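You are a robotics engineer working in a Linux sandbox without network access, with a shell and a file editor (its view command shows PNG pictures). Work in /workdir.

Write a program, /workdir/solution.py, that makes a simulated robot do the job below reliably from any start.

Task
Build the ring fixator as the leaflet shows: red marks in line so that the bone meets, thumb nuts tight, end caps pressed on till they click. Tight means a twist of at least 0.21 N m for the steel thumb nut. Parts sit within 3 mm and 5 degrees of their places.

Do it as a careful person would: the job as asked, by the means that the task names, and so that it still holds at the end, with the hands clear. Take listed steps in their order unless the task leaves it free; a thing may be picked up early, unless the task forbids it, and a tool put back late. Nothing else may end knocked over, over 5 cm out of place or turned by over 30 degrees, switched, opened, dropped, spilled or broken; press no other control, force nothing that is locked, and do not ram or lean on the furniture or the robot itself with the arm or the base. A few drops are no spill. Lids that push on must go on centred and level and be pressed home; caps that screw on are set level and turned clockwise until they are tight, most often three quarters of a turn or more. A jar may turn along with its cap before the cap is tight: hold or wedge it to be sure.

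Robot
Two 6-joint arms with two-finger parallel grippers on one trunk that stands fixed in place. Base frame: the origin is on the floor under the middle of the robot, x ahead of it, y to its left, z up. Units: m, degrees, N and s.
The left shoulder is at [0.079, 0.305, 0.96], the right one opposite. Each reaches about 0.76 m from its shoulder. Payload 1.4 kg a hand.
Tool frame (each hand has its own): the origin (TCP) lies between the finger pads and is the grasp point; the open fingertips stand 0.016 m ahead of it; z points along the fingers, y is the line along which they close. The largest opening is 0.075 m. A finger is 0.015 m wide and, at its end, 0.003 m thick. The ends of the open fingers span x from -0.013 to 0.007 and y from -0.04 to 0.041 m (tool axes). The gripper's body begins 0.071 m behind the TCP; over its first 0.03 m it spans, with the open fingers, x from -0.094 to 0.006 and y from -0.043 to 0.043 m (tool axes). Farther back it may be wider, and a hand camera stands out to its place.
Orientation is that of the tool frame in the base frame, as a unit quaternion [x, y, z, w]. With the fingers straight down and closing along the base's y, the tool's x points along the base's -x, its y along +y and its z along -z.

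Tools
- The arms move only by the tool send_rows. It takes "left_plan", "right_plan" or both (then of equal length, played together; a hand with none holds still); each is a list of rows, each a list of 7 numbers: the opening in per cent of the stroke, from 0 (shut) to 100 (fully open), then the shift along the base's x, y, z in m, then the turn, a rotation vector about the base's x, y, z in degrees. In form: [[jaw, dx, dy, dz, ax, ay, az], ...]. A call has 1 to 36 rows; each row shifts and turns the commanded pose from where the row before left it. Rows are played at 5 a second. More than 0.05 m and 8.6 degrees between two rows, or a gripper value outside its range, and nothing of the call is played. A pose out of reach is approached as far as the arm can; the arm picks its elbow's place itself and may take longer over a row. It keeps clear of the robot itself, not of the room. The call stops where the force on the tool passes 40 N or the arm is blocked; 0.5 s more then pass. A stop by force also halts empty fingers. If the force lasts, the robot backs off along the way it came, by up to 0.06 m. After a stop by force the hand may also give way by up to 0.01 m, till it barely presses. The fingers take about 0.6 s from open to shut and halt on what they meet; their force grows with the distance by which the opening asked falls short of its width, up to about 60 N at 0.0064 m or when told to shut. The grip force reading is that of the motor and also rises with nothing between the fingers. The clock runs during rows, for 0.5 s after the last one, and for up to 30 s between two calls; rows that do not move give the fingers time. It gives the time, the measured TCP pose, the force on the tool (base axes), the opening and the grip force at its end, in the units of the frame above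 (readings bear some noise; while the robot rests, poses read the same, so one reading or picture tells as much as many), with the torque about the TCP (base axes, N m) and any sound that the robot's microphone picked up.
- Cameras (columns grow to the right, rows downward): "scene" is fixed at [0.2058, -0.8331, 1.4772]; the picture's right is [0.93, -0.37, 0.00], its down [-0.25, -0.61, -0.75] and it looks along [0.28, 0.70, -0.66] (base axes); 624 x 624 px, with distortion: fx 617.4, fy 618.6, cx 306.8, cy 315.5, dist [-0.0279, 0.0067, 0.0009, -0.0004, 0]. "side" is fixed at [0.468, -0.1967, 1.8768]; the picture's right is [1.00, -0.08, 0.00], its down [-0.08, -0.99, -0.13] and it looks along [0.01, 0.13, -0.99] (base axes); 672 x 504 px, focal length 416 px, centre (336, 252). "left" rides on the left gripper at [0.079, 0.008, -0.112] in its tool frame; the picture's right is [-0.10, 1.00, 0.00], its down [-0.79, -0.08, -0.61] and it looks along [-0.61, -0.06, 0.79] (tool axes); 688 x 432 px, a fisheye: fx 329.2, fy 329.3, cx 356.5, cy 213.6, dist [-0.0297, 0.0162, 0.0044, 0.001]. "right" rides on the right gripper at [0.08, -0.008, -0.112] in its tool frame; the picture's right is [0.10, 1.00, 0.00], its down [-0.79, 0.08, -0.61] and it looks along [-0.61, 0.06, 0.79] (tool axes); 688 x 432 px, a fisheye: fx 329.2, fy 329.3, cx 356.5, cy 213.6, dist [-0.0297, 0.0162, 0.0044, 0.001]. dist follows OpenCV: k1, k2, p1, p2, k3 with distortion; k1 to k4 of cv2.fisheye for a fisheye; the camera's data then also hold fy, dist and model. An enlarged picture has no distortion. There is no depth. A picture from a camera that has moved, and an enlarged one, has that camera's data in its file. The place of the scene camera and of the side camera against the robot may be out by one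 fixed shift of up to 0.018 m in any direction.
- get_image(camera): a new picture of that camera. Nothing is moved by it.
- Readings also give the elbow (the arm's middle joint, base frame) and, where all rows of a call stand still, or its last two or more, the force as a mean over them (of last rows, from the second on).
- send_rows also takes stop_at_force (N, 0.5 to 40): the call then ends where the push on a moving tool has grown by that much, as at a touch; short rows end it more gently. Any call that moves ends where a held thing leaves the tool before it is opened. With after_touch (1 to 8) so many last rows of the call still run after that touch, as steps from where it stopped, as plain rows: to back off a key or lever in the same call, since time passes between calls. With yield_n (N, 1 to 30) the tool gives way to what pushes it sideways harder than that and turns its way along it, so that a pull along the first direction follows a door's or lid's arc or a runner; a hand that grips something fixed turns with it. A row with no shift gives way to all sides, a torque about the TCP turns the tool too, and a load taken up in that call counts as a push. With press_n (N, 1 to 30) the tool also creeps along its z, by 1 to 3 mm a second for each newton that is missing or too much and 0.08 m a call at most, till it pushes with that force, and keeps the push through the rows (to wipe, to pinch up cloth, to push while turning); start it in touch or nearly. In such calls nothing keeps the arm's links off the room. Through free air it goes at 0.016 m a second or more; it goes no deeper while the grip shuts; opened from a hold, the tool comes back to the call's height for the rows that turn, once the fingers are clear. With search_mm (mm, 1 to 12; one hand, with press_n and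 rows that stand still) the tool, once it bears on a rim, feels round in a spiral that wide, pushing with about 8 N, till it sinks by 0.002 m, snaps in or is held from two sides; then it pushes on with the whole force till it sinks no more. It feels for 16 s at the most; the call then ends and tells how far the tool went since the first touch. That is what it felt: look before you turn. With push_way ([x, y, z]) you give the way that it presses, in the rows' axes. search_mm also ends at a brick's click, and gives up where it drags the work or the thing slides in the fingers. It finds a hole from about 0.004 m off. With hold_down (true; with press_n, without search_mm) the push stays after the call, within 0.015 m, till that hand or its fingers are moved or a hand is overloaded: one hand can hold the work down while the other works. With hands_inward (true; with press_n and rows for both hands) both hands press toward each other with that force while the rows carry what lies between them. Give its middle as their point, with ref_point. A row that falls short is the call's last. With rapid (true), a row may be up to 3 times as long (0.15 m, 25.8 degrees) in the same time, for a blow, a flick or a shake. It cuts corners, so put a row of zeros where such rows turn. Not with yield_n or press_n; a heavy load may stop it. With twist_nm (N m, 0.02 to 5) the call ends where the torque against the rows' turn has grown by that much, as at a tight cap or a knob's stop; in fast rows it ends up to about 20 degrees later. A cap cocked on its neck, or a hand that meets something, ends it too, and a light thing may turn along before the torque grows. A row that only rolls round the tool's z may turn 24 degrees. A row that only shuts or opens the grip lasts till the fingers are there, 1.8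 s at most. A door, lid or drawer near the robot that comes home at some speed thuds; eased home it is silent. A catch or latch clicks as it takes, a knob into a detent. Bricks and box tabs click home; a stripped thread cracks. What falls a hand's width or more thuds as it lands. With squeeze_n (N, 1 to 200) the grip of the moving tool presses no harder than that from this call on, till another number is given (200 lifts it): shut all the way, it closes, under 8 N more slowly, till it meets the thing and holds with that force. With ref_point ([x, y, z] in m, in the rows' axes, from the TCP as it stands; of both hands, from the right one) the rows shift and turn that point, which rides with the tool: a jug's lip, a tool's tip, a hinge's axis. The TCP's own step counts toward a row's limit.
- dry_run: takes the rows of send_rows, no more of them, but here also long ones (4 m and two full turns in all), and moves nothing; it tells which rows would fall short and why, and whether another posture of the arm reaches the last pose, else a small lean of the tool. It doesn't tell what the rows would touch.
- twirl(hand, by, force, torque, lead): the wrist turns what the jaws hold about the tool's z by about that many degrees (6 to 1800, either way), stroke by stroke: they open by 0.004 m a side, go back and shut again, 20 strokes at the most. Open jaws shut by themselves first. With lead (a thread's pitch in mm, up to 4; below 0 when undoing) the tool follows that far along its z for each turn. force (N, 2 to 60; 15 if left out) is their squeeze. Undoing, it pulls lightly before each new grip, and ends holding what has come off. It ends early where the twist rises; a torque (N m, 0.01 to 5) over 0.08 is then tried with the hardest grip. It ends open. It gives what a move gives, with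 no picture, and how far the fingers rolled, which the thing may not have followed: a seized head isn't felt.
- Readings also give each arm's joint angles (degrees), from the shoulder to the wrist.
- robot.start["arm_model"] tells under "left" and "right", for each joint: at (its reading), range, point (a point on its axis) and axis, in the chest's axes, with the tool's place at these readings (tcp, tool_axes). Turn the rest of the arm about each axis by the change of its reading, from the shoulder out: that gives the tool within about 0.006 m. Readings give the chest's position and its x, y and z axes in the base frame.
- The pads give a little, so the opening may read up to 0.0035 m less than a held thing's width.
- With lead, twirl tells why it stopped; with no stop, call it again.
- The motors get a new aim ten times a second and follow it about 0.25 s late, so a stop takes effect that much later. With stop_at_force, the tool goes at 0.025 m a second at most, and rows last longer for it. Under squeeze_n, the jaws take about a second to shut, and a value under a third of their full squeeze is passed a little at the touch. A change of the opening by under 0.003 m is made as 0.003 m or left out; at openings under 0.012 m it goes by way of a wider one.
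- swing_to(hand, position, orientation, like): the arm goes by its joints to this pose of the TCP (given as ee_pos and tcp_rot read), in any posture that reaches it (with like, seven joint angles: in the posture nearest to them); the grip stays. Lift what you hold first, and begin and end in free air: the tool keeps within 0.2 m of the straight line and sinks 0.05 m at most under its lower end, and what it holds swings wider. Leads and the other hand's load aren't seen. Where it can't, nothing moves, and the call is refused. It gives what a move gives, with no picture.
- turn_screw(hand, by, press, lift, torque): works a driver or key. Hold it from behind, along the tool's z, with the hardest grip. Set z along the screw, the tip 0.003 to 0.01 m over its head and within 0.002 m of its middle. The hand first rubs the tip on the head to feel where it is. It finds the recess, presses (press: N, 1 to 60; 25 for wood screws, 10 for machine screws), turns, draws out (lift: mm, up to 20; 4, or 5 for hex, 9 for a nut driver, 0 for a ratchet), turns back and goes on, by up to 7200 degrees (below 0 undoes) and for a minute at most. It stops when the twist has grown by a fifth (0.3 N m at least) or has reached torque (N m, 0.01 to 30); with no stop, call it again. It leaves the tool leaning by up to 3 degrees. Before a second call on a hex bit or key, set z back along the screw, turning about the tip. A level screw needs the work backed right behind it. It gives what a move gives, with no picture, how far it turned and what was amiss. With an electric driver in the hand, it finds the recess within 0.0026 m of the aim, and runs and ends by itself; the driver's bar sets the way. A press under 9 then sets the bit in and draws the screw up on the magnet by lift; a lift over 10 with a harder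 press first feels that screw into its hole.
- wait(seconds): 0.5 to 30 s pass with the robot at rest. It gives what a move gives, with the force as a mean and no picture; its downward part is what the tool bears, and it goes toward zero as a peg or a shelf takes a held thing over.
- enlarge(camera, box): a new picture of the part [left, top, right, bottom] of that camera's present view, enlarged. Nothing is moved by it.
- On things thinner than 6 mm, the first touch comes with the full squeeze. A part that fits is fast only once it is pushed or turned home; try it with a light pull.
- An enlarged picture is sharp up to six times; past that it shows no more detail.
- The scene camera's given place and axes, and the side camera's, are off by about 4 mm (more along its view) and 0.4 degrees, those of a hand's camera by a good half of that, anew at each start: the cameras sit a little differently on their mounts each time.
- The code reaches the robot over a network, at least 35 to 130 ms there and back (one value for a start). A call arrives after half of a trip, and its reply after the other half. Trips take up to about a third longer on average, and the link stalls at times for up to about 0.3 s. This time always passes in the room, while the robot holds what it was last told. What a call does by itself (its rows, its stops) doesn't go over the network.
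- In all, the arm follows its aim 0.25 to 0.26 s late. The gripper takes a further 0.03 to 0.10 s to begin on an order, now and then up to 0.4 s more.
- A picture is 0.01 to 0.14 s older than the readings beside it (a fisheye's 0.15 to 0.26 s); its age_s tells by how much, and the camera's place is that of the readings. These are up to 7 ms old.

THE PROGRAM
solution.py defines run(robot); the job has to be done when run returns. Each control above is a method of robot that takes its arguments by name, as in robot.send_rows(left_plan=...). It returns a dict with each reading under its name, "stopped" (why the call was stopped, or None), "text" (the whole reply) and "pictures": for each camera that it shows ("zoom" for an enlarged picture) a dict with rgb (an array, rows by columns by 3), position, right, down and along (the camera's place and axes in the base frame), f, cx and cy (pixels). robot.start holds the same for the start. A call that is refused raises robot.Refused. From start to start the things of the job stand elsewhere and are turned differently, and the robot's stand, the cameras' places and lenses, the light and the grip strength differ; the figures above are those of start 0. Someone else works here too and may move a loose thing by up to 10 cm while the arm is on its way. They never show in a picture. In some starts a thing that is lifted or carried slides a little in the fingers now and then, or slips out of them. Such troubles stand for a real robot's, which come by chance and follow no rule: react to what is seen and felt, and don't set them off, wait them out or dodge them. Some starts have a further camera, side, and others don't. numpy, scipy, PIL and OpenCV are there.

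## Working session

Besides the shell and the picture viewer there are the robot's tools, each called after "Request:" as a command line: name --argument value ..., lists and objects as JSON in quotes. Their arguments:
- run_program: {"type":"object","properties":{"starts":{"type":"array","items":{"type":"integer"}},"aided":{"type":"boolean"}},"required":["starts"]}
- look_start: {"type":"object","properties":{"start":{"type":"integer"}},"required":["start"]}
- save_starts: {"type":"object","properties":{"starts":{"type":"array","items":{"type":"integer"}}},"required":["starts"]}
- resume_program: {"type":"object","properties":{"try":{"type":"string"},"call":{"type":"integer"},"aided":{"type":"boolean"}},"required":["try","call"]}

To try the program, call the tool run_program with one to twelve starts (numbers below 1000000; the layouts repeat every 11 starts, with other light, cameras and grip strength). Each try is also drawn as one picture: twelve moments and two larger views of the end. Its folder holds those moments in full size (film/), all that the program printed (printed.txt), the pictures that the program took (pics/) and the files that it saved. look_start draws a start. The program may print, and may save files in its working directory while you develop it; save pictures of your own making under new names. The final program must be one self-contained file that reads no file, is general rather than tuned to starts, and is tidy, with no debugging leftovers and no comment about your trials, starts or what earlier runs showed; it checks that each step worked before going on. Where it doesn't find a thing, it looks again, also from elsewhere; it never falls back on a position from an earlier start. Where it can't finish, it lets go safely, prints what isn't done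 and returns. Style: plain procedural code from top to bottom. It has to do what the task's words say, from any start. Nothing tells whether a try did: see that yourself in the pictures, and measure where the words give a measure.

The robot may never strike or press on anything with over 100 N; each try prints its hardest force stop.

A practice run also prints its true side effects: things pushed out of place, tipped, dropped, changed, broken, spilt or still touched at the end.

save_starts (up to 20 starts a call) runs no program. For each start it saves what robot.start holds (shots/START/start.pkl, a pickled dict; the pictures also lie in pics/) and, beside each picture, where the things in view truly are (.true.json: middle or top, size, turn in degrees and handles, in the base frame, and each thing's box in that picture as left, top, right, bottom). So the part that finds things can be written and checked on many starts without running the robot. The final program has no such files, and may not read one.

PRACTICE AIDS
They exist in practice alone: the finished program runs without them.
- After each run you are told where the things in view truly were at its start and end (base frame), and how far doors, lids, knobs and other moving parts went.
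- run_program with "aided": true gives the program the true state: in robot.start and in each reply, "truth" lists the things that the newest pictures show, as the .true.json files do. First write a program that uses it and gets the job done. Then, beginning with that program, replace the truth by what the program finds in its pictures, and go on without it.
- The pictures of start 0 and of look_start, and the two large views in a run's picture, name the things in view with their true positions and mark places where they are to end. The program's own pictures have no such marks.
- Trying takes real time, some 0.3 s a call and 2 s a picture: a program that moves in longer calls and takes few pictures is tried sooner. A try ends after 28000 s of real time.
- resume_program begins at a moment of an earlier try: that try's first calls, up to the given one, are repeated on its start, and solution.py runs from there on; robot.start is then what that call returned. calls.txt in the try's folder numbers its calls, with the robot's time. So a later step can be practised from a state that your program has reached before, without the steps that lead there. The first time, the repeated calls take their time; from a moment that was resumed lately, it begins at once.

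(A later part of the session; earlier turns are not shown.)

```bash
cd /workdir && cat src/55_models* src/60_vis* src/65_find*
```

```text
# ---------------------------------------------------------------- the parts' edges

def circle(r, z, n, centre=np.zeros(3), eye=None, side=1, least=0.0):
    """With an eye, only the arc whose outer (side 1) or inner (side -1) wall faces it."""
    a = (np.arange(n) + 0.5) * 2 * np.pi / n
    X = centre + polar(r, a, z)
    keep = slice(None) if eye is None else side * ((eye - X) * polar(1, a)).sum(1) > least * np.linalg.norm(eye - X, axis=1)
    return X[keep], polar(1, a + np.pi / 2)[keep]


def segment(a, b, n):
    a, b = np.asarray(a, float), np.asarray(b, float)
    return a + ((np.arange(n) + 0.5) / n)[:, None] * (b - a), np.tile(unit(b - a), (n, 1))


def join(parts):
    return np.vstack([p[0] for p in parts]), np.vstack([p[1] for p in parts])


def raised(edges, p):
    def model(eye):
        X, along = edges(eye - p)
        return X + p, along
    return model


def combined(models, bone):
    """Several models as one, less what the bone (its radius and top) hides."""
    def model(eye):
        X, along = join([(np.zeros((0, 3)),) * 2] + [edges(eye) for edges in models])
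        d = eye - X
        nearest = X + d * np.clip(-(X * d)[:, :2].sum(1) / (d * d)[:, :2].sum(1), 0, 1)[:, None]
        keep = (np.hypot(*nearest[:, :2].T) > bone[0]) | (nearest[:, 2] > bone[1])
        return X[keep], along[keep]
    return model


def flanks(r, z0, z1, n, eye, centre=np.zeros(3)):
    d = eye - centre
    toward, aside = np.arctan2(d[1], d[0]), np.arccos(min(r / np.hypot(d[0], d[1]), 1))
    return join([segment(centre + polar(r, a, z0), centre + polar(r, a, z1), n) for a in (toward - aside, toward + aside)])


def tube(r, z0, z1, eye, bore):
    parts = [flanks(r, z0, z1, max(6, int((z1 - z0) / 0.0012)), eye)]
    for z, beyond in ((z0, z0 - eye[2]), (z1, eye[2] - z1)):
        parts.append(circle(r, z, 40, eye=None if beyond > 0 else eye))
        if beyond > 0.1 * np.linalg.norm(eye):
            parts.append(circle(bore, z, 20))
    return join(parts)


def ring_edges(eye, z=RING_T):
    """z: the height of the ring's upper face."""
    parts = []
    for r, side in ((0.07, 1), (0.0499, -1)):
        parts += [circle(r, z, 120), circle(r, z - RING_T, 120, eye=eye, side=side, least=0.2)]
    for a in range(15, 360, 15):
        if a % 90 and a not in (30, 150, 210, 330):
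            parts.append(circle(0.0037 if a % 120 == 0 else 0.00172, z, 8, polar(0.06, a * DEG)))
    parts += [segment([-0.051, y, z], [-0.069, y, z], 10) for y in (-0.007, 0.007)]
    return join(parts)


def rod_edges(eye, rod, above=BASE_RING_Z):
    parts = [flanks(ROD_R, above, ROD_TOP - 0.001, max(6, int((ROD_TOP - above) / 0.003)), eye, rod),
             circle(0.002, ROD_TOP, 12, rod, None if eye[2] > ROD_TOP else eye)]
    if above < THREAD_Z:
        parts.append(circle(ROD_R, THREAD_Z, 16, rod, eye))
    return join(parts)


def base_edges(eye):
    corners = np.array([[1, 1, 1], [-1, 1, 1], [-1, -1, 1], [1, -1, 1]]) * [0.0838, 0.0892, 0.0115]
    return join([ring_edges(eye, BASE_RING_Z)] + [segment(corners[i], corners[i - 1], 20) for i in range(4)]
                + [rod_edges(eye, rod) for rod in RODS])


def knurl(r, z, eye=None):
    """The zigzag round a thumb nut; with an eye, only its near side."""
    corners = polar(r * np.where(np.arange(49) % 2, 0.946, 1), np.arange(49) * np.pi / 24, z)
    X, along = join([segment(a, b, 2) for a, b in zip(corners, corners[1:])])
    keep = slice(None) if eye is None else X @ unit(eye * [1, 1, 0]) > 0.3 * r
    return X[keep], along[keep]


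def unhidden(edges, eye, r, z0, z1):
    """Those of the edges that a cylinder does not hide."""
    X, along = edges
    rays = X + np.arange(0.001, 0.03, 0.001)[:, None, None] * unit(eye)
    keep = ~((np.hypot(rays[..., 0], rays[..., 1]) < r) & (rays[..., 2] > z0) & (rays[..., 2] < z1)).any(0)
    return X[keep], along[keep]


def nut_edges(eye):
    toward, aside = np.arctan2(eye[1], eye[0]), np.arccos(min(0.014 / np.hypot(eye[0], eye[1]), 1))
    teeth = [np.round((toward + side * aside) / TOOTH) * TOOTH for side in (-1, 1)]
    parts = [knurl(0.014, 0.0055, eye), knurl(0.014, 0.0145, eye)] + [segment(polar(0.014, a, 0.0055), polar(0.014, a, 0.0145), 12) for a in teeth]
    if eye[2] > 0.015 + 0.06 * np.linalg.norm(eye):
        return join(parts + [knurl(0.0135, 0.015), circle(0.00316, 0.015, 24)])
    if eye[2] < 0.005 - 0.06 * np.linalg.norm(eye):
        parts.append(unhidden(knurl(0.0135, 0.005), eye, 0.0078, 0, 0.005))
    return join(parts + [tube(0.0078, 0, 0.005, eye * [1, 1, 0] + UP * min(eye[2], 0.005), 0.00316)])


def cap_edges(eye):
    below = -eye[2] / np.linalg.norm(eye)
    parts = [flanks(0.007, 0, 0.013, 14, eye), circle(0.007, 0, 40, eye=None if below > 0 else eye),
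             circle(0.007, 0.013, 40, eye=eye, least=min(below, 0)), circle(0.004, 0.016, 24, eye=None if eye[2] > 0.016 else eye, least=below)]
    return join(parts + [circle(0.003, 0, 16)] * int(below > 0.1))


def part_edges(kind):
    part = PARTS[kind]
    special = {'blue ring': ring_edges, 'gold ring': ring_edges, 'thumb nut': nut_edges, 'end cap': cap_edges}
    return special.get(kind, lambda eye: tube(part['r'], 0, part['height'], eye, part['bore']))


# ---------------------------------------------------------------- laying a model's edges on a picture
# A model is a function of the eye's place (in the model's axes) that gives points on its visible edges and their directions.

def image_edges(pic, C, edges):
    """The usable edge points of a model at C (in the camera's axes), their pixels and their normals there."""
    X, along = edges(inv(C)[:3, 3])
    uv = to_pixels(pic, apply(C, X))
    d = to_pixels(pic, apply(C, X + 1e-4 * along)) - uv
    d /= np.linalg.norm(d, axis=1)[:, None] + 1e-12
    keep = inside(pic, uv) & (apply(C, X)[:, 2] > 0.02) & (sample(pic['covered'], uv) == 0)
    return X[keep], uv[keep], np.c_[-d[keep, 1], d[keep, 0]]


def nearest_edges(pic, uv, normals, half):
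    """How far along each normal the likeliest edge within half pixels lies, and how strong it is."""
    steps = np.arange(-half - 2, half + 3)
    along = np.c_[normals[:, 1], -normals[:, 0]]
    profile = sum(sample(pic['soft'], (uv + k * along)[:, None] + steps[:, None] * normals[:, None]) for k in range(-2, 3))
    slope = np.linalg.norm(profile[:, 2:] - profile[:, :-2], axis=2) / 10
    a, b, c = slope[:, :-2], slope[:, 1:-1], slope[:, 2:]
    offsets = steps[2:-2] + np.clip(0.5 * (a - c) / np.minimum(a - 2 * b + c, -1e-9), -1, 1)
    score = np.where((b >= a) & (b > c) & (b > 0.004), np.sqrt(b) * np.exp(-0.5 * (offsets / (0.6 * half)) ** 2), 0)
    i, k = np.arange(len(uv)), score.argmax(1)
    return offsets[i, k], np.where(score[i, k] > 0, b[i, k], 0)


def fit(pics, T, edges, spread, halves=(12, 8, 5, 3, 2, 2), prior=None):
    """Refines the model's pose T, which is known to within spread of prior; also gives the share of its edges that were met."""
    prior, stiff = T if prior is None else prior, np.asarray(spread, float) ** -2
    for half in halves:
        rows = [np.zeros((0, 8))]
        for pic in pics:
            C = inv(pic['pose']) @ T
            X, uv, normals = image_edges(pic, C, edges)
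            if len(X):
                moves = [((to_pixels(pic, apply(C @ twist(e), X)) - uv) * normals).sum(1) / 1e-5 for e in np.eye(6) * 1e-5]
                rows.append(np.stack(moves + list(nearest_edges(pic, uv, normals, half)), 1))
        rows = np.vstack(rows)
        if len(rows) < 12:
            return T, 0.0
        J, off, strength, x = rows[:, :6], rows[:, 6], rows[:, 7], np.zeros(6)
        for scale in np.maximum(half * np.array([1, 0.6, 0.4, 0.3]), 0.6):
            w = np.minimum(strength / 0.015, 1) / (1 + ((off - J @ x) / scale) ** 2) ** 2 / (1 + half / 3)
            x = np.linalg.solve(J.T @ (J * w[:, None]) + np.diag(stiff), J.T @ (w * off) + stiff * untwist(inv(T) @ prior))
        T = T @ twist(x)
    return T, np.mean((strength > 0) & (np.abs(off - J @ x) < 1.2))


def edge_field(image, floor=0.01):
    """The direction of the edge at each pixel as a doubled angle, of length one where the edge is clear."""
    gx, gy = cv2.Sobel(image, -1, 1, 0, scale=0.125), cv2.Sobel(image, -1, 0, 1, scale=0.125)
    xx, yy, xy = (gx * gx).sum(2), (gy * gy).sum(2), (gx * gy).sum(2)
    return cv2.GaussianBlur(np.dstack([xx - yy, 2 * xy]), (0, 0), 1) / (cv2.GaussianBlur(xx + yy, (0, 0), 1)[..., None] + floor ** 2)


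def field_of(pic):
    if 'field' not in pic:
        pic['field'] = edge_field(pic['soft']) * (pic['covered'] == 0)[..., None]
    return pic['field']


def doubled(normals):
    return np.float32(np.c_[normals[:, 0] ** 2 - normals[:, 1] ** 2, 2 * normals[:, 0] * normals[:, 1]])


def agreement(pic, T, edges):
    """How well the picture's edges lie along those of the model at T."""
    X, uv, normals = image_edges(pic, inv(pic['pose']) @ T, edges)
    return 0.0 if len(X) < 12 else (sample(field_of(pic), uv) * doubled(normals)).sum(1).mean()


def slide(pic, T, edges, reach, scales=(1,), blur=1.5):
    """Shifts the model across the picture, by up to reach pixels, to where its edges agree best; also gives that agreement."""
    C = inv(pic['pose']) @ T
    X, uv, normals = image_edges(pic, C, edges)
    if len(X) < 12:
        return T, 0.0
    pad, size = reach + 120, 2 * reach + 1
    field = cv2.copyMakeBorder(cv2.GaussianBlur(field_of(pic), (0, 0), blur), pad, pad, pad, pad, cv2.BORDER_CONSTANT)
    middle = apply(C, X.mean(0))
    centre, best = to_pixels(pic, middle), (-np.inf,)
    for scale in scales:
        corners = np.rint(centre + (uv - centre) * scale).astype(int) + pad - reach
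        scores = sum(field[v:v + size, u:u + size] @ d for (u, v), d in zip(corners, doubled(normals))) / len(uv)
        best = max(best, (scores.max(), scale) + np.unravel_index(scores.argmax(), scores.shape))
    score, scale, v, u = best
    moved = middle
    for _ in range(4):
        miss = centre + [u - reach, v - reach] - to_pixels(pic, moved)
        moved = unit(moved + np.r_[miss, 0] * moved[2] / pic['f']) * np.linalg.norm(middle) / scale
    return pic['pose'] @ shifted(C, moved - middle), score


def face_view(pic, T, half, cell):
    """The picture laid out on the x-y plane of the pose T: the places, their colours and which of them are in view."""
    axis = np.arange(-half, half + cell / 2, cell)
    X = apply(T, np.stack(np.meshgrid(axis, axis, 0), -1)[:, :, 0])
    C = apply(inv(pic['pose']), X)
    uv = to_pixels(pic, C)
    return X, sample(pic['soft'], uv), inside(pic, uv) & (C[..., 2] > 0.03) & (sample(pic['covered'], uv) == 0)


def colour_names(soft):
    """For colours taken from a picture's smoothed copy: which of them go by which name."""
    hsv = cv2.cvtColor(np.float32(soft ** 2 - 0.02).clip(0, 1).reshape(-1, 1, 3), cv2.COLOR_RGB2HSV).reshape(soft.shape)
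    hue, rich, light = hsv[..., 0], hsv[..., 1], hsv[..., 2]
    return dict(red=((hue < 15) | (hue > 330)) & (rich > 0.33) & (light > 0.3),
                orange=(hue > 16) & (hue < 45) & (rich > 0.57) & (light > 0.17),
                gold=(hue > 34) & (hue < 70) & (rich > 0.25) & (light > 0.35),
                green=(hue > 95) & (hue < 175) & (rich > 0.25) & (light > 0.06),
                blue=(hue > 185) & (hue < 250) & (rich > 0.33) & (light > 0.25),
                grey=(rich < 0.25) & (light < 0.8) | (light < 0.2),
                dark=(rich < 0.45) & (light < 0.45) | (light < 0.12),
                black=(rich < 0.33) & (light < 0.2),
                pale=(rich < 0.25) & (light > 0.25))


# ---------------------------------------------------------------- finding the base and learning the arms' errors

def view_pose(target, heading, steep, distance, below, roll=0.0):
    """A tool pose from which the camera looks down at target at that steepness and sees it so far below the fingers."""
    R = grip_pose(np.zeros(3), heading, (90 - steep + below - 37.6) * DEG)[:3, :3] @ turns(2, roll * DEG)
    eye = target - distance * polar(np.cos(steep * DEG), heading, -np.sin(steep * DEG))
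    return pose(R, eye - R @ [0.079, 0, -0.112])


def bearing(arm, p):
    return np.arctan2(*(p - arm['root'])[1::-1])


def find_view(job, arm, target, heading, steep, distance, below=16, roll=0):
    """A pose for looking at target, as near to the one asked as the arm allows, or None."""
    aside = wrap(heading - bearing(arm, target))
    changes = itertools.product((0, 0.2, 0.4, 0.7, 1), (0, -6, 6, -12, 12, -18, 18, -24, 24), np.arange(0, 0.25, 0.025))
    for k, more, back in sorted(changes, key=lambda c: 0.5 * c[0] * abs(aside) / DEG + abs(c[1]) + 250 * c[2]):
        view = view_pose(target, heading - k * aside, np.clip(steep + more, 16, 80), distance + back, below, roll)
        lift = headroom(job, arm, view)
        if lift < 0.07 and leeway(arm, shifted(view, UP * lift)) > 7 * DEG:
            return shifted(view, UP * lift)
    return None


def look_at(job, arm, *view):
    T = find_view(job, arm, *view)
    try:
        if T is not None:
            travel(job, arm, T)
    except Mishap:
        return False
    return T is not None


def round_scores(field, colour, cell, radii, band):
    """At each place of a top view: how well circles of these radii meet its edges, times the colour's share of the band between two radii."""
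    x, y = np.meshgrid(*[np.arange(-(n := int(max(radii) / cell) + 5), n + 1) * cell] * 2)
    r, a = np.hypot(x, y), np.arctan2(y, x)
    rims = sum(np.exp(-0.5 * ((r - s) / (1.25 * cell)) ** 2) for s in radii)
    band = np.float32((r >= band[0]) & (r < band[1]))
    edges = sum(cv2.filter2D(field[..., i], -1, np.float32(rims * f(2 * a) / rims.sum())) for i, f in enumerate((np.cos, np.sin)))
    return edges * cv2.filter2D(np.float32(colour), -1, band / band.sum())


def ring_guesses(pic, colour, planes, half, scales):
    """Rings of that colour on these planes, the likeliest first: the poses of their upper faces, turned by their red marks."""
    eye, guesses = pic['pose'][:3, 3], []
    for plane in planes:
        X, view, seen = face_view(pic, plane, half, 0.002)
        names = colour_names(view)
        field = edge_field(view, 0.02) * cv2.erode(np.uint8(seen), np.ones((5, 5)))[..., None]
        for scale in scales:
            scores = round_scores(field, names[colour] & seen, 0.002, (0.05 * scale, 0.07 * scale), 0.06 * scale + np.array([-0.007, 0.007]))
            middle = X[np.unravel_index(scores.argmax(), scores.shape)]
            mark = X[names['red'] & seen & (np.abs(np.linalg.norm(X - middle, axis=2) - scale * 0.06) < 0.012)]
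            if scores.max() > 0.2 and len(mark) >= 8:
                away = (middle - np.median(mark, axis=0)) @ plane[:3, :3]
                guesses.append((scores.max(), pose(plane[:3, :3] @ turns(2, np.arctan2(away[1], away[0])), eye + (middle - eye) / scale)))
    return [T for _, T in sorted(guesses, key=lambda guess: -guess[0])]


def base_outline(base):
    return apply(base, np.vstack([polar(0.085, np.arange(8) * np.pi / 4, 0.02), RODS + UP * ROD_TOP]))


def sight_base(pic, guesses, least):
    """The bare base's pose as this picture shows it, or None if less than that share of its edges is met."""
    best, reach = (None, least), min(50, int(pic['f'] / 13))
    halves = [half for half in (24, 16, 12, 12, 8, 8, 5, 3, 2, 2) if half < reach / 2]
    for guess in guesses:
        found, _ = slide(pic, guess, base_edges, reach, (0.96, 0.98, 1, 1.02, 1.04), 2.5)
        best = max(best, fit([pic], found, base_edges, [0.01] * 3 + [0.05] * 3, halves), key=lambda found: found[1])
        if best[1] > 0.8:
            break
    return best[0]


def base_guesses(pic, near, half):
    plane = upright(np.r_[near[:2], TABLE_GUESS + BASE_RING_Z])
    return [shifted(ring, -UP * BASE_RING_Z) for ring in ring_guesses(pic, 'grey', [plane], half, np.linspace(0.88, 1.12, 7))]


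def learn_errors(job, arm, sightings, base_is_known):
    """Fits the arm's errors, and if need be the base's place, to sightings: (reading, slack, base in the camera's axes)."""
    guess = job['base']

    def base_of(x):
        return guess if base_is_known else guess @ upright(x[25:28], x[28])

    def misses(x):
        rows = []
        for read, slack, seen in sightings:
            trial = dict(arm, errors=x[:25], slack=slack)
            rows.append(untwist(inv(true_pose(trial, read)) @ base_of(x) @ inv(seen) @ inv(mount(trial))))
        rows = np.array(rows) / ([0.0003] * 3 + [0.0015] * 3)
        rows /= (1 + (rows ** 2).sum(1, keepdims=True) / 60) ** 0.25
        return np.r_[rows.ravel(), (x[:25] - ERROR_MEAN) / ERROR_SPREAD, x[25:] / 0.1]

    x = least_squares(misses, np.r_[arm['errors'], np.zeros(4)], x_scale=0.001, max_nfev=15).x
    arm['errors'], job['base'] = x[:25], base_of(x)
    job['table'] = job['base'][2, 3]


def search_base(job, arm):
    """Looks over the table until the base shows, and gives its rough pose as the hand's camera has it."""
    for (steep, distance), (x, y) in itertools.product(((55, 0.44), (45, 0.36)), BASE_LOOKS):
        target = np.array([x, y, TABLE_GUESS + BASE_RING_Z])
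        if look_at(job, arm, target, 0.6 * bearing(arm, target), steep, distance):
            pic = photo(job, arm)
            found = sight_base(pic, base_guesses(pic, target, 0.36), 0.7)
            if found is not None:
                return upright(found[:3, 3], yaw_of(found))
    raise Unfinished('the base is not in sight')


def calibrate(job, arm):
    """Looks at the base from all sides, and learns from that where the hand and its camera truly are."""
    base_is_known, sightings = job['base'] is not None, []
    if not base_is_known:
        job['base'] = search_base(job, arm)
    for aside, steep, distance, below, roll in CALIBRATION_VIEWS:
        target = apply(job['base'], UP * 0.06)
        if not look_at(job, arm, target, bearing(arm, target) + aside * DEG, steep, distance, below, roll):
            continue
        guesses = (base_guesses(photo(job, arm), target, 0.16) if len(sightings) < 2 else []) + [job['base']]
        pic = photo(job, arm, base_outline(guesses[0]))
        found = sight_base(pic, guesses, 0.6)
        if found is not None:
            sightings.append((pic['read'], arm['slack'], inv(pic['pose']) @ found))
            learn_errors(job, arm, sightings, base_is_known)
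    if len(sightings) < 5:
        raise Unfinished('the base could not be seen well enough')
    arm['doubt'] = 0.012
```

```bash
cd /workdir && cat src/66_survey*
```

```text
# ---------------------------------------------------------------- finding the parts

def outline_of(T, r, z0, z1):
    return apply(T, np.vstack([polar(r, np.arange(8) * np.pi / 4, z) for z in (z0, z1)]))


def free_turn(kind, spread):
    return spread if 'ring' in kind or kind == 'thumb nut' else 1e-4


def colour_share(pic, kind, T):
    """How much of what should be a part's top and side has its colour."""
    part = PARTS[kind]
    if 'ring' in kind:
        X = polar(0.066, np.arange(36) * np.pi / 18, RING_T)
    else:
        toward = np.arctan2(*apply(inv(T), pic['pose'][:3, 3])[1::-1])
        X = polar((part['r'] + part['bore']) / 2, toward + np.linspace(-1.5, 1.5, 12), part['height'] - 0.003 * (kind == 'end cap'))
        if part['colour'] != 'pale':
            X = np.vstack([X, polar(part['r'], toward, np.linspace(0.003, part['height'] - 0.003, 12))])
    uv = project(pic, apply(T, X))
    shown = inside(pic, uv) & (sample(pic['covered'], uv) == 0)
    return (colour_names(sample(pic['soft'], uv))[part['colour']] & shown).sum() / max(shown.sum(), 6)


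def in_full_view(pic, edges, T):
    return len(image_edges(pic, inv(pic['pose']) @ T, edges)[0]) / len(edges(apply(inv(T), pic['pose'][:3, 3]))[0])


def best_places(scores, floor, count):
    peaks = np.argwhere((scores == cv2.dilate(scores, np.ones((15, 15)))) & (scores > floor))
    return sorted(map(tuple, peaks), key=lambda peak: -scores[peak])[:count]


def standing_guesses(job, pic, kind, centre, half):
    """Places at which a small part of this kind may be standing; each place is given as a list of poses."""
    part, cell = PARTS[kind], 0.0008
    top = part['height'] - 0.003 * (kind == 'end cap')
    X, view, seen = face_view(pic, upright(np.r_[centre[:2], job['table'] + TRAY_T + top]), half, cell)
    field = edge_field(view, 0.012) * cv2.erode(np.uint8(seen), np.ones((5, 5)))[..., None]
    radii = (part['r'], part['bore']) if part['bore'] else (part['r'],)
    scores = round_scores(field, colour_names(view)[part['colour']] & seen, cell, radii, (part['bore'] + 0.001, part['r'] - 0.001))
    return [[upright(X[peak] - UP * top)] for peak in best_places(scores, 0.15, 8)]


def lying_guesses(job, pic, kind, centre, half):
    """Places at which a coloured part of this kind may be lying on its side."""
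    part, cell = PARTS[kind], 0.001
    X, view, seen = face_view(pic, upright(np.r_[centre[:2], job['table'] + 0.7 * TRAY_T + part['r']]), half, cell)
    colour = np.float32(colour_names(view)[part['colour'].replace('dark', 'black')] & seen)
    x, y = np.meshgrid(*[np.arange(-45, 46) * cell] * 2)
    headings, scores = np.arange(24) * np.pi / 24, []
    for a in headings:
        beyond = np.maximum(np.abs(x * np.cos(a) + y * np.sin(a)) - part['height'] / 2, np.abs(y * np.cos(a) - x * np.sin(a)) - part['r'])
        body, rim = np.float32(beyond < -0.0005), np.float32((beyond > 0.003) & (beyond < 0.008))
        scores.append(cv2.filter2D(colour, -1, body / body.sum() - rim / rim.sum()))
    scores, guesses = np.array(scores), []
    for peak in best_places(scores.max(0), 0.45, 6):
        likely = np.arange(24) * np.pi / 12 if kind == 'end cap' else [headings[scores[:, peak[0], peak[1]].argmax()]]
        guesses.append([on_side(kind, X[peak], a) for a in likely])
    return guesses


def tipped_ring_guesses(job, pic, kind, centre, half):
    """Places at which a ring of this kind may be lying aslant."""
    X, view, seen = face_view(pic, upright(np.r_[centre[:2], job['table'] + 0.035]), half, 0.003)
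    coloured = X[colour_names(view)[PARTS[kind]['colour']] & seen]
    if len(coloured) < 300:
        return []
    planes = [leaning(np.median(coloured, axis=0), lean * DEG, a * DEG) for lean in (10, 20, 30) for a in range(0, 360, 600 // lean)]
    return [[T @ upright(-UP * RING_T)] for T in ring_guesses(pic, PARTS[kind]['colour'], planes, 0.11, (1,))[:3]]


def variants(kind, T):
    """Poses near T from which to try a part's model: a thumb nut's teeth may be anywhere, and a toppled spacer lies less surely."""
    if kind == 'thumb nut':
        return [T @ upright([0, 0, 0], k * TOOTH / 4) for k in range(4)]
    middle, angles = UP * PARTS[kind]['height'] / 2, (0, -7 * DEG, 7 * DEG) if 'spacer' in kind and not is_plumb(T) else (0,)
    return [T @ pose(rotv([a, b, 0]), middle) @ upright(-middle) for a, b in itertools.product(angles, repeat=2)]


def fit_part(pic, kind, T, spread, halves):
    """Fits a part's model; a ring's is tried at other turns too, since its rims fit at any."""
    edges = part_edges(kind)
    fits = [fit([pic], T, edges, spread, halves)]
    if 'ring' in kind:
        turned = [fits[0][0] @ upright([0, 0, 0], a * DEG) for a in np.arange(-7, 7.5, 0.5)]
        fits.append(fit([pic], max(turned, key=lambda T: agreement(pic, T, edges)), edges, spread, (5, 3, 2, 2)))
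    return max(fits, key=lambda found: found[1])


def lay_model(pic, kind, guesses, pixels, spread):
    """Lays a part's model on the picture near the best of the guesses: its pose there, and the share of its edges that are met."""
    edges, standing = part_edges(kind), is_plumb(guesses[0])
    starts = [start for T in guesses for start in variants(kind, T)]
    scales = 1 + np.linspace(-1, 1, 7) * min(0.06, 2 * spread / np.linalg.norm(starts[0][:3, 3] - pic['pose'][:3, 3]))
    T, _ = max((slide(pic, T, edges, int(min(pixels, 110)), scales) for T in starts), key=lambda found: found[1])
    lean = 0.1 if not standing else 0.03 if 'ring' in kind else 0.01
    halves = (8, 5, 5, 3, 2, 2) if standing else (16, 12, 8, 8, 5, 5, 3, 2, 2)
    T, share = fit_part(pic, kind, T, [spread] * 3 + [lean, lean, free_turn(kind, 0.05)], halves)
    return upright(T[:3, 3], yaw_of(T)) if is_upright(T) else T, share


def match(pic, kind, guesses, pixels, spread):
    """Finds a part near the guesses; a nut or cap is taken to point the other way if that fits clearly better."""
    found = lay_model(pic, kind, guesses, pixels, spread)
    if kind not in ONE_WAY:
        return found
    turned = lay_model(pic, kind, [upside_down(kind, found[0])], pixels, spread)
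    return turned if turned[1] > found[1] + 0.04 else found


def middle_of(kind, T):
    return apply(T, UP * (0 if 'ring' in kind else PARTS[kind]['height'] / 2))


def recognise(pic, kind, guesses, pixels=12):
    """The thing that the picture shows near one of these poses, or None."""
    lying = guesses[0][2, 2] < 0.5
    T, share = match(pic, kind, guesses, pixels, 0.004 if lying else 0.002)
    if share < (0.58 if lying else 0.72) or colour_share(pic, kind, T) < 0.6:
        return None
    whole = in_full_view(pic, part_edges(kind), T) > (0.6 if 'ring' in kind else 0.99 if lying else 0.9)
    if 'ring' not in kind:
        ray = middle_of(kind, T) - pic['pose'][:3, 3]
        T = shifted(T, ray * (middle_of(kind, guesses[0]) - middle_of(kind, T))[2] / ray[2])
    return dict(kind=kind, pose=T, share=share - 0.15 * lying, whole=whole, placed=False, rod=None, fast='rest' not in PARTS[kind])


def spot(job, pic, centre, half):
    """The loose parts within half of centre that this picture shows; toppled ones are looked for once something has gone wrong."""
    things, found = [], []
    if job['failed']:
        cover(pic, [outline_of(job['base'], 0.075, 0, ROD_TOP)])
    for kind, part in PARTS.items():
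        if 'ring' in kind:
            top = upright(np.r_[centre[:2], job['table'] + STAND_TOP + RING_T])
            guesses = [[shifted(T, -UP * RING_T)] for T in ring_guesses(pic, part['colour'], [top], half + 0.07, (1,))]
            guesses += tipped_ring_guesses(job, pic, kind, centre, half + 0.07) if job['failed'] else []
        else:
            guesses = standing_guesses(job, pic, kind, centre, half)
            guesses += lying_guesses(job, pic, kind, centre, half) if job['failed'] and part['colour'] != 'pale' else []
        things += [thing for poses in guesses if (thing := recognise(pic, kind, poses))]
    taken = dict(pic, covered=np.zeros_like(pic['covered']))
    for thing in sorted(things, key=lambda thing: -thing['share'] - ('ring' in thing['kind'])):
        if not sample(taken['covered'], project(pic, middle_of(thing['kind'], thing['pose'])[None])).any():
            cover(taken, blocks_of(thing['kind'], thing['pose']))
            found += [thing] * int(thing['whole'])
    return found


def spot_on_edge(job, pic, kind, centre):
    """Steel parts that stand like wheels. They are tried where edges run all ways, and count only if an end face shows."""
    part, cell, things = PARTS[kind], 0.001, []
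    rest = dict(pic, covered=pic['covered'].copy())
    cover(rest, [block for thing in job['things'] for block in blocks_of(thing['kind'], thing['pose'])])
    X, view, seen = face_view(rest, upright(np.r_[centre[:2], job['table'] + 0.7 * TRAY_T + part['r']]), 0.16, cell)
    field = edge_field(view, 0.02) * cv2.erode(np.uint8(seen), np.ones((5, 5)))[..., None]
    means = cv2.GaussianBlur(np.dstack([field, np.linalg.norm(field, axis=2)]), (0, 0), 0.7 * part['r'] / cell)
    for peak, a in itertools.product(best_places(means[..., 2] - np.linalg.norm(means[..., :2], axis=2), 0.25, 7), np.arange(12) * np.pi / 12):
        thing = recognise(pic, kind, [on_side(kind, X[peak], a)], 20)
        if thing and thing['whole'] and abs(thing['pose'][:3, 2] @ unit(X[peak] - pic['pose'][:3, 3])) > 0.15:
            things.append(thing)
    return [thing for thing in things if thing['share'] > 0.57]


def bare_spots(job, pic, centre):
    """Those of the spots round which this picture shows nothing but the table's top."""
    X, view, seen = face_view(pic, upright(np.r_[centre[:2], job['table']]), 0.2, 0.002)
    steps = np.linalg.norm(cv2.morphologyEx(cv2.GaussianBlur(view, (0, 0), 1), cv2.MORPH_GRADIENT, np.ones((3, 3))), axis=2)
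    usual = np.median(view[seen], axis=0) if seen.any() else np.ones(3)
    plain = seen & (steps < 0.045) & (np.linalg.norm(view / np.linalg.norm(view, axis=2)[..., None] - unit(usual), axis=2) < 0.035)
    room = 0.002 * cv2.distanceTransform(np.pad(np.uint8(plain), 1), cv2.DIST_L2, 5)[1:-1, 1:-1]
    places = X[room > 0.032][:, :2]
    return {spot for spot in SPOTS if (np.abs(places - spot).max(1) < 0.002).any()}


def loose(job, kind):
    return [thing for thing in job['things'] if thing['kind'] == kind and not thing['placed']]


def missing(job, kind):
    return (1 if 'ring' in kind else 3) - sum(thing['kind'] == kind for thing in job['things'])


def forget(job, things):
    job['things'] = [thing for thing in job['things'] if not any(thing is other for other in things)]


def clash(a, b):
    """Whether two sightings would have their parts in each other's way."""
    A, B = (apply(t['pose'], np.linspace(0, UP * PARTS[t['kind']]['height'] * ('ring' not in t['kind']), 9)) for t in (a, b))
    return np.linalg.norm((A[:, None] - B)[..., :2], axis=2).min() < 0.7 * (PARTS[a['kind']]['r'] + PARTS[b['kind']]['r'])


def note_place(job, thing):
    """Notes where a part has been; under an upright ring there is a stand, and in an upright spacer there may be a peg."""
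    T = thing['pose']
    job['used'].append(upright(middle_of(thing['kind'], T)))
    for name, word, reach in (('stands', 'ring', 0.04), ('pegs', 'spacer', 0.01)):
        if word in thing['kind'] and is_upright(T):
            job[name] = [other for other in job[name] if apart(other, T) > reach] + [T]


def remember(job, thing):
    """Adds a loose part to those known, unless likelier ones have its place or make up the number."""
    kind, middle = thing['kind'], upright(middle_of(thing['kind'], thing['pose']))
    rivals = [other for other in job['things'] if not other['placed'] and clash(other, thing)]
    if missing(job, kind) == 0 and not any(other['kind'] == kind for other in rivals):
        rivals += sorted(loose(job, kind), key=lambda other: other['share'])[:1] or [thing]
    doubt = 0.1 * sum(apart(T, middle) < 0.035 for T in job['failed'])
    if apart(job['base'], middle) > 0.08 and thing['share'] - doubt > 0.35 and all(other['share'] < thing['share'] for other in rivals):
        forget(job, rivals)
        job['things'].append(thing)
        note_place(job, thing)


def all_known(job):
    return not any(missing(job, kind) for kind in PARTS)


def look_over(job, place, aside, steep):
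    for arm in sorted(job['arms'].values(), key=lambda arm: arm['side'] * (job['base'][1, 3] - place[1])):
        if look_at(job, arm, place, bearing(arm, place) + aside * DEG * arm['side'], steep, 0.34):
            pic = photo(job, arm, outline_of(upright(place), 0.13, -0.02, 0.02), 0)
            job['bare'] |= bare_spots(job, pic, place)
            for thing in spot(job, pic, place, 0.16):
                remember(job, thing)
            for kind in ('collar', 'thumb nut'):
                for thing in spot_on_edge(job, pic, kind, place) if job['failed'] and missing(job, kind) else []:
                    remember(job, thing)
            return


def survey(job, near):
    """Looks over the table, the nearest places first and then from other sides, until all parts are accounted for."""
    for aside, steep, places in SURVEY_ROUNDS:
        tiles = [np.array([x, job['base'][1, 3] + side * y, job['table'] + 0.02]) for x, y in places for side in (1, -1)]
        while tiles and not all_known(job):
            near = tiles.pop(int(np.argmin([np.hypot(*(tile - near)[:2]) for tile in tiles])))
            look_over(job, near, aside, steep)


def look_again(job, near):
    """Forgets the loose parts round that place, unless just measured, and looks for them there from all sides and then elsewhere."""
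    forget(job, [thing for thing in job['things'] if not (thing.pop('measured', False) or thing['placed']) and apart(thing['pose'], near) < 0.1])
    for i, (aside, steep) in enumerate(CLOSE_LOOKS):
        if i < 2 or not all_known(job):
            look_over(job, np.r_[near[:2, 3], job['table'] + 0.02], aside, steep)
    survey(job, near[:3, 3])
```

```bash
cd /workdir && cat src/70_handle*
```

```text
# ---------------------------------------------------------------- picking up

def blocks_of(kind, T):
    """A part as convex blocks, a little larger than it is."""
    part = PARTS[kind]
    if 'ring' not in kind:
        return [outline_of(T, part['r'] + 0.002, -0.001, part['height'])]
    cuts = [[polar(r, a, z) for r in (0.0485, 0.072) for z in (-0.0005, RING_T + 0.0005)] for a in np.arange(25) * np.pi / 12]
    return [apply(T, a + b) for a, b in zip(cuts, cuts[1:])] + [outline_of(T, part['width'] / 2 + 0.002, -part['hang'], part['height'])]


def picture_of(job, arm, kind, T, margin):
    part = PARTS[kind]
    return photo(job, arm, outline_of(T, part['r'] + margin, -margin, part['height'] + margin))


def is_hidden(job, thing, eye):
    """Whether other things stand between the eye and most of this part."""
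    points, blocked = obstacles(job, thing), []
    for p in apply(thing['pose'], np.linspace(0, UP * PARTS[thing['kind']]['height'], 5)):
        along = (points - p)[:, :2] @ (eye - p)[:2] / ((eye - p)[:2] ** 2).sum()
        off = points - p - along[:, None] * (eye - p)
        blocked.append(((along > 0) & (along < 1) & (np.hypot(*off[:, :2].T) < 0.004) & (off[:, 2] > 0)).any())
    return np.mean(blocked) > 0.5


def locate(job, arm, thing, margin):
    """Measures a part's pose anew, if it is within margin of where it was last seen and nothing hides it."""
    kind, T = thing['kind'], thing['pose']
    pic = picture_of(job, arm, kind, T, margin)
    T, share = match(pic, kind, [T], pic['f'] * margin / np.linalg.norm(T[:3, 3] - pic['pose'][:3, 3]), 0.005)
    if share >= (0.6 if is_upright(T) else 0.5) and colour_share(pic, kind, T) >= (0.5 if share < 0.85 else 0.2):
        thing.update(pose=T, share=1.0)
    elif not is_hidden(job, thing, pic['pose'][:3, 3]):
        raise Unseen('the %s is not where it was' % kind)


def check_hold(job, arm):
    """Measures how the part sits in the fingers, in which it may have slid or turned."""
    kind, held = arm['load']['kind'], arm['held']
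    pic = picture_of(job, arm, kind, tool(arm) @ held, 0.009)
    pic['covered'][:] = 0
    cover(pic, [apply(pic['tool'], b) for b in gripper_blocks(arm['opening'] - 0.003)[:-1]])
    best, (rolls, enough) = (None, 0.55), (range(-9, 10, 3), 0.8) if 'ring' in kind else ([0], 0.88)
    for pitch, roll in sorted(itertools.product(range(-16, 17, 4), rolls), key=np.linalg.norm):
        T = pic['tool'] @ upright(GRIP_POINT) @ twist([0, 0, 0, 0, pitch * DEG, roll * DEG]) @ upright(-GRIP_POINT) @ held
        T, _ = slide(pic, T, part_edges(kind), int(pic['f'] * 0.09), (0.98, 0.99, 1, 1.01, 1.02))
        T, share = fit_part(pic, kind, T, [0.002] * 3 + [0.03, 0.03, free_turn(kind, 0.05)], (8, 8, 5, 3, 2, 2))
        best = max(best, (T, share - 0.004 * np.hypot(pitch, roll)), key=lambda found: found[1])
        if share > enough:
            break
    if best[0] is None:
        raise Unseen('the %s does not show in the fingers' % kind)
    arm['held'] = inv(pic['tool']) @ best[0]


def check_room(job, way, known):
    """Sees whether the hand can still get at a part that has turned out not to be at its known pose."""
    thing = way['thing']
    kind, part, T = thing['kind'], PARTS[thing['kind']], thing['pose']
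    T = shifted(T, UP * max(0, job['table'] - outline_of(T, part['r'], 0, part['height'])[:, 2].min()))
    if np.linalg.norm(untwist(inv(known) @ T)[:5] * [1, 1, 1, 0.05, 0.05]) > 0.007:
        costs = gripping_costs(job, way['arm'], kind, lowered(T, way['lower']), way['tilt'], obstacles(job, thing))
        if costs[np.abs(HEADINGS - way['pick']) < (4 if is_plumb(known) else 20) * DEG].min() == np.inf:
            thing.update(pose=T, measured=True)
            raise Mishap('the %s has been shifted' % kind)


def grasp(job, way, gape=GAPE):
    """Takes hold of a part, after a look from above it and another from between the fingers."""
    def target():
        return grip_on(kind, lowered(thing['pose'], way['lower']), way['pick'], way['tilt'])

    arm, thing, kind = way['arm'], way['thing'], way['thing']['kind']
    part, job['site'] = PARTS[kind], thing['pose']
    arm['jaw'] = part['width'] + gape + 0.006
    travel(job, arm, shifted(target(), UP * 0.04))
    locate(job, arm, thing, 0.018)
    check_room(job, way, job['site'])
    arm['jaw'] = part['width'] + gape
    straddle(job, arm, target())
    known = thing['pose']
    with contextlib.suppress(Unseen):
        locate(job, arm, thing, 0.005)
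    check_room(job, way, known)
    if np.linalg.norm(apply(tool(arm), GRIP_POINT) - apply(target(), GRIP_POINT)) > 0.0018:
        settle(job, arm, target(), 0.001, 0.001)
    held = inv(tool(arm)) @ thing['pose']
    held[1, 3] -= apply(held, UP * (part['grip'] - way['lower']))[1]
    set_jaw(job, arm, 0, 1, squeeze_n=200)
    if abs(arm['opening'] + 0.0017 - part['width']) > 0.005:
        raise Mishap('the fingers did not close on the %s' % kind)
    arm.update(held=held, load=thing)


def pick_up(job, way):
    arm, thing = way['arm'], way['thing']
    thing['pose'] = way['start']
    grasp(job, way)
    note_place(job, thing)
    glide(job, arm, shifted(tool(arm), UP * (0.025 + PARTS[thing['kind']]['hang'])), 0.012, rest=0)


def held_at(arm, T, heading):
    """The pose T for the held part; any but a ring is spun about its own axis to give the hand that heading."""
    if 'ring' in arm['load']['kind']:
        return T
    wanted, given = polar(1, heading + np.pi / 2) @ T[:3, :3], arm['held'][1, :3]
    return T @ upright([0, 0, 0], np.arctan2(wanted[1], wanted[0]) - np.arctan2(given[1], given[0]))


def let_go(job, arm, width):
    """Eases the hand's push, opens and goes up."""
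    T = tool(arm)
    glide(job, arm, T, rest=0)
    arm.update(held=None, load=None)
    set_jaw(job, arm, width, 4)
    rise = max(0.01, job['table'] + ROD_TOP + 0.025 - T[2, 3]) if apart(T, job['base']) < 0.1 else 0.03
    glide(job, arm, shifted(T, UP * rise), 0.015, rest=0)


# ---------------------------------------------------------------- putting on the rods

def rods_edges(job):
    """The model of what still shows of the rods."""
    tops = [max([BASE_RING_Z] + [PARTS[t['kind']]['seat'] + (RING_T if t['rod'] is None else PARTS[t['kind']]['height'])
                                for t in job['things'] if t['placed'] and t['rod'] in (None, rod)]) for rod in range(3)]
    return combined([lambda eye, p=p, top=top: rod_edges(eye, p, top) for p, top in zip(RODS, tops) if top < ROD_TOP - 0.005], bone_of(job))


def bone_of(job):
    """Radius and top of the bone as far as it is built."""
    rings = [PARTS[t['kind']] for t in job['things'] if t['placed'] and t['rod'] is None]
    return max([(0.012, BASE_RING_Z + 0.012)] + [(part['width'] / 2, part['seat'] + part['height']) for part in rings])


def frame_edges(job):
    """The model of the fixator's top storey: the last ring, what sits on it, and the rods."""
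    placed = [t for t in job['things'] if t['placed']]
    floor = max([BASE_RING_Z - RING_T] + [PARTS[t['kind']]['seat'] for t in placed if t['rod'] is None])
    models = [raised(ring_edges, UP * floor), rods_edges(job)]
    for t in placed:
        if PARTS[t['kind']]['seat'] > floor and t['kind'] != 'thumb nut':
            models.append(raised(part_edges(t['kind']), RODS[t['rod']] + UP * PARTS[t['kind']]['seat']))
    return combined(models, bone_of(job))


def sight_frame(job, pic):
    """The fixator's pose as this picture has it, or None."""
    frame, spread = frame_edges(job), [0.003] * 3 + [0.002] * 3
    starts = job['base'], slide(pic, job['base'], frame, 30, (0.99, 1, 1.01))[0]
    T, share = max((fit([pic], T, frame, spread, (8, 5, 3, 2)) for T in starts), key=lambda found: found[1])
    T, _ = fit([pic], T, rods_edges(job), [0.0005] * 3 + [0.002] * 3, (3, 2, 2))
    return T if share > 0.5 else None


def line_up(job, way, rod):
    """Brings the held part just over the tip of its rod; gives the part's pose for when it is level with that tip."""
    arm, kind = way['arm'], way['thing']['kind']
    place = UP * ROD_TOP + (0 if rod is None else RODS[rod])
    mouth = held_at(arm, job['base'] @ upright(place), way['place'])
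    on_base = inv(job['base']) @ mouth
    above = shifted(mouth, UP * 0.014) @ inv(arm['held'])
    if apart(tool(arm), above) > 0.02:
        travel(job, arm, above)
    else:
        glide(job, arm, above, rest=2)
    check_hold(job, arm)
    for _ in range(4):
        settle(job, arm, shifted(mouth, UP * 0.004) @ inv(arm['held']), 0.0008, 0.002, 3)
        with contextlib.suppress(Unseen):
            check_hold(job, arm)
        pic = photo(job, arm, apply(job['base'], np.vstack([RODS + UP * z for z in (0.13, ROD_TOP)])), 20)
        cover(pic, blocks_of(kind, pic['tool'] @ arm['held']))
        seen = sight_frame(job, pic)
        mouth = mouth if seen is None else seen @ on_base
        off = inv(mouth) @ tool(arm) @ arm['held']
        miss = np.hypot(*off[:2, 3]) + (rod is None) * 0.06 * abs(yaw_of(off))
        if miss < 0.0009:
            break
    if miss > 0.004:
        raise Mishap('the %s cannot be brought over its place' % kind)
    return mouth


def depth_on(arm, mouth):
    """Where the held part is, seen from the rod's tip."""
    return (tool(arm) @ arm['held'])[:3, 3] - mouth[:3, 3]


def push_down(arm, mouth, d, force, sideways=0):
    return command(arm, shifted(mouth, d) @ inv(arm['held']), sideways - UP * force)


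def find_hole(job, arm, mouth):
    """Presses the part lightly on the tip and, if need be, rubs it to and fro there until it sinks; tells whether it is on."""
    play(job, arm, [push_down(arm, mouth, UP * z, f) for z, f in ((0.002, 0), (0, 0), (-0.001, 0.6), (-0.001, 1.2), (-0.001, 1.8), (-0.001, 1.8))])
    d, rub = depth_on(arm, mouth), 0.5
    for k in range(16):
        if d[2] < -0.004 or np.hypot(*d[:2]) > 0.006:
            break
        goal = polar(0.0015 + 0.0001 * k, 0.76 * np.pi * k, d[2] - 0.001)
        toward = unit((goal - d) * [1, 1, 0])
        play(job, arm, [push_down(arm, mouth, d + s * (goal - d), 2.5, s * rub * toward) for s in (0.33, 0.67, 1, 1)])
        d = depth_on(arm, mouth)
        rub = np.clip(rub + 400 * (goal - d) @ toward, 0, 5)
    return d[2] < -0.004 and np.hypot(*d[:2]) < 0.006


def slide_down(job, arm, mouth, depth):
    """Guides the part down its rod, step by step as it follows, and harder where it sticks."""
    line, stalls = depth_on(arm, mouth) * [1, 1, 0], 0
    while stalls < 3:
        z = depth_on(arm, mouth)[2]
        if z < 0.001 - depth:
            break
        step = min(0.016, depth + z)
        play(job, arm, [push_down(arm, mouth, line + UP * (z - k * step), 0.6 + stalls) for k in (0.25, 0.5, 0.75, 1)])
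        stalls = stalls + 1 if z - depth_on(arm, mouth)[2] < 0.25 * step else 0


def put_on(job, way, rod):
    """Threads the held part on its rod, takes it down as far as the hand can go, and lets go once it is surely on."""
    arm, kind = way['arm'], way['thing']['kind']
    part = PARTS[kind]
    depth = ROD_TOP - part['seat'] - way['drop'] - part.get('rest', 0)
    for _ in range(4):
        mouth = line_up(job, way, rod)
        if find_hole(job, arm, mouth):
            slide_down(job, arm, mouth, depth)
            d = depth_on(arm, mouth)
            if -d[2] > min(depth - 0.004, 0.025) and np.hypot(*d[:2]) < 0.008:
                if kind == 'end cap':
                    way['thing']['fast'] = press_cap(job, arm, mouth)
                let_go(job, arm, part['width'] + EASE)
                return
        glide(job, arm, shifted(tool(arm), UP * (0.012 - depth_on(arm, mouth)[2])), 0.008, rest=0)
    raise Mishap('the %s does not go on' % kind)


def height_on_rod(job, arm, kind, rod):
    """How far over its seat a part of this kind is on the rod, as the hand's camera shows it just now, or None."""
    part, edges = PARTS[kind], part_edges(kind)
    pic = photo(job, arm, outline_of(job['base'], 0.07, max(part['seat'] - 0.045, 0.02), ROD_TOP + 0.006), 10)
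    seen = sight_frame(job, pic)
    seat = (job['base'] if seen is None else seen) @ inv(job['base']) @ seat_of(job, kind, rod)
    if rod is not None:
        pic = picture_of(job, arm, kind, seat, 0.012) if part['height'] < 0.02 else pic
    starts = [T for z in np.arange(0, ROD_TOP - part['seat'], 0.001) for T in variants(kind, shifted(seat, UP * z))]
    start = max(starts, key=lambda T: agreement(pic, T, edges))
    T, share = fit([pic], start, edges, [0.0004, 0.0004, 0.002, 0.005, 0.005, free_turn(kind, 0.03)], (5, 3, 2, 2))
    return T[2, 3] - seat[2, 3] if share > 0.55 and colour_share(pic, kind, T) > 0.5 else None


def inspect(job, arm, kind, rod, heading):
    """Looks, from several sides if need be, how far over its seat the part is on the rod; None if it is not there."""
    target, heights = apply(seat_of(job, kind, rod), UP * PARTS[kind]['height'] / 2), []
    for aside, steep in ((0, 32), (35, 40), (-35, 40), (70, 30), (-70, 30)):
        if look_at(job, arm, target, heading + aside * DEG, steep, 0.24):
            z = height_on_rod(job, arm, kind, rod)
            heights += [] if z is None else [z]
            if heights and (heights[-1] < PARTS[kind].get('rest', 0) + 0.002 or len(heights) > 1):
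                break
    return min(heights, default=None)


# ---------------------------------------------------------------- end caps and thumb nuts

def press_cap(job, arm, mouth):
    """Presses the held cap down, harder and harder, until it clicks."""
    force, arm['heard'] = 2, ''
    while force < 32 and not any(sound in arm['heard'] for sound in ('snap', 'click')):
        z = depth_on(arm, mouth)[2]
        play(job, arm, [push_down(arm, mouth, UP * z, force + more) for more in (1.5, 3, 3)])
        force += 3
    z = depth_on(arm, mouth)[2]
    play(job, arm, [push_down(arm, mouth, UP * z, f) for f in np.linspace(force, 0, 8)])
    return any(sound in arm['heard'] for sound in ('snap', 'click'))


def widest_swing(job, nut, rod):
    """The arm, its tilt and the first and last heading for the longest stroke round this nut."""
    p, points, best = apply(seat_of(job, 'thumb nut', rod), UP * NUT_GRIP), obstacles(job, nut), (0,)
    for arm, tilt in itertools.product(job['arms'].values(), TILTS):
        free = lowest_grip(job, p, tilt, PARTS['thumb nut']['width'] + GAPE, points) <= p[2]
        free &= reach(job, arm, p, p + UP * 0.045, tilt) > 9 * DEG
        ends = np.flatnonzero(np.diff(np.r_[0, free & (np.abs(HEADINGS) < 125 * DEG), 0])).reshape(-1, 2)
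        for i, j in ends:
            worth = HEADINGS[j - 1] - HEADINGS[i] - 0.5 * abs(tilt - 35 * DEG)
            if worth > best[0]:
                best = worth, arm, tilt, HEADINGS[j - 1] - 2 * DEG, HEADINGS[i] + 2 * DEG
    if best[0] < 20 * DEG:
        raise Unfinished('there is no room to turn the thumb nut')
    return best[1:]


def swing(job, arm, p, tilt, first, last, push=0.0, rest=0):
    """Turns the hand about the upright line through p, from one heading to the other."""
    headings = np.linspace(first, last, int(abs(last - first) / (8 * DEG)) + 2)[1:].tolist() + [last] * rest
    play(job, arm, [command(arm, grip_pose(p, heading, tilt), -UP * push) for heading in headings])


def stroke(job, arm, p, tilt, first, last, bears):
    """Turns the gripped nut, in small steps once it bears, until the twist is high enough; gives the heading reached and the twists felt."""
    heading, twists = first, [0, 0]
    while heading > last + DEG and np.median(twists[-3:]) < AIM_NM:
        bears = bears or twists[-1] > SEATED_NM
        step = 4 * DEG if bears else (first - last) / np.ceil((first - last) / (45 * DEG))
        swing(job, arm, p, tilt, heading, max(heading - step, last), 1.5, 3 * bears)
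        heading = max(heading - step, last)
        twists.append(arm['torque'][2])
    return heading, twists


def tighten(job, nut, rod):
    """Screws the nut down stroke by stroke, with the hardest grip once it bears, until it is tight."""
    part = PARTS['thumb nut']
    arm, tilt, first, last = widest_swing(job, nut, rod)
    arm['jaw'] = part['width'] + GAPE
    p, lowest = apply(nut['pose'], UP * NUT_GRIP), job['table'] + part['seat'] + NUT_GRIP
    travel(job, arm, grip_pose(p + UP * 0.035, first, tilt))
    straddle(job, arm, grip_pose(p, first, tilt))
    peaks, bears = [0], False
    for _ in range(int(9 * 2 * np.pi / (first - last)) + 6):
        set_jaw(job, arm, 0, 1, squeeze_n=200 if bears else 50)
        if abs(arm['opening'] + 0.0015 - part['width']) > 0.004:
            raise Mishap('the fingers did not close on the thumb nut')
        heading, twists = stroke(job, arm, p, tilt, first, last, bears)
        peaks.append(max(np.median(twists[i:i + 3]) for i in range(len(twists) - 2)))
        if peaks[-1] >= AIM_NM or min(peaks[-3:]) >= TIGHT_NM:
            nut['fast'] = True
            let_go(job, arm, part['width'] + GAPE)
            return
        bears = max(peaks[-1], twists[-1]) > SEATED_NM
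        arm['jaw'] = part['width'] + GAPE
        swing(job, arm, p, tilt, heading, heading, rest=2)
        p[2] = max(p[2] - PITCH * (first - last) / (2 * np.pi), lowest)
        swing(job, arm, p, tilt, heading, first, rest=1)
    raise Mishap('the thumb nut does not get tight')
```

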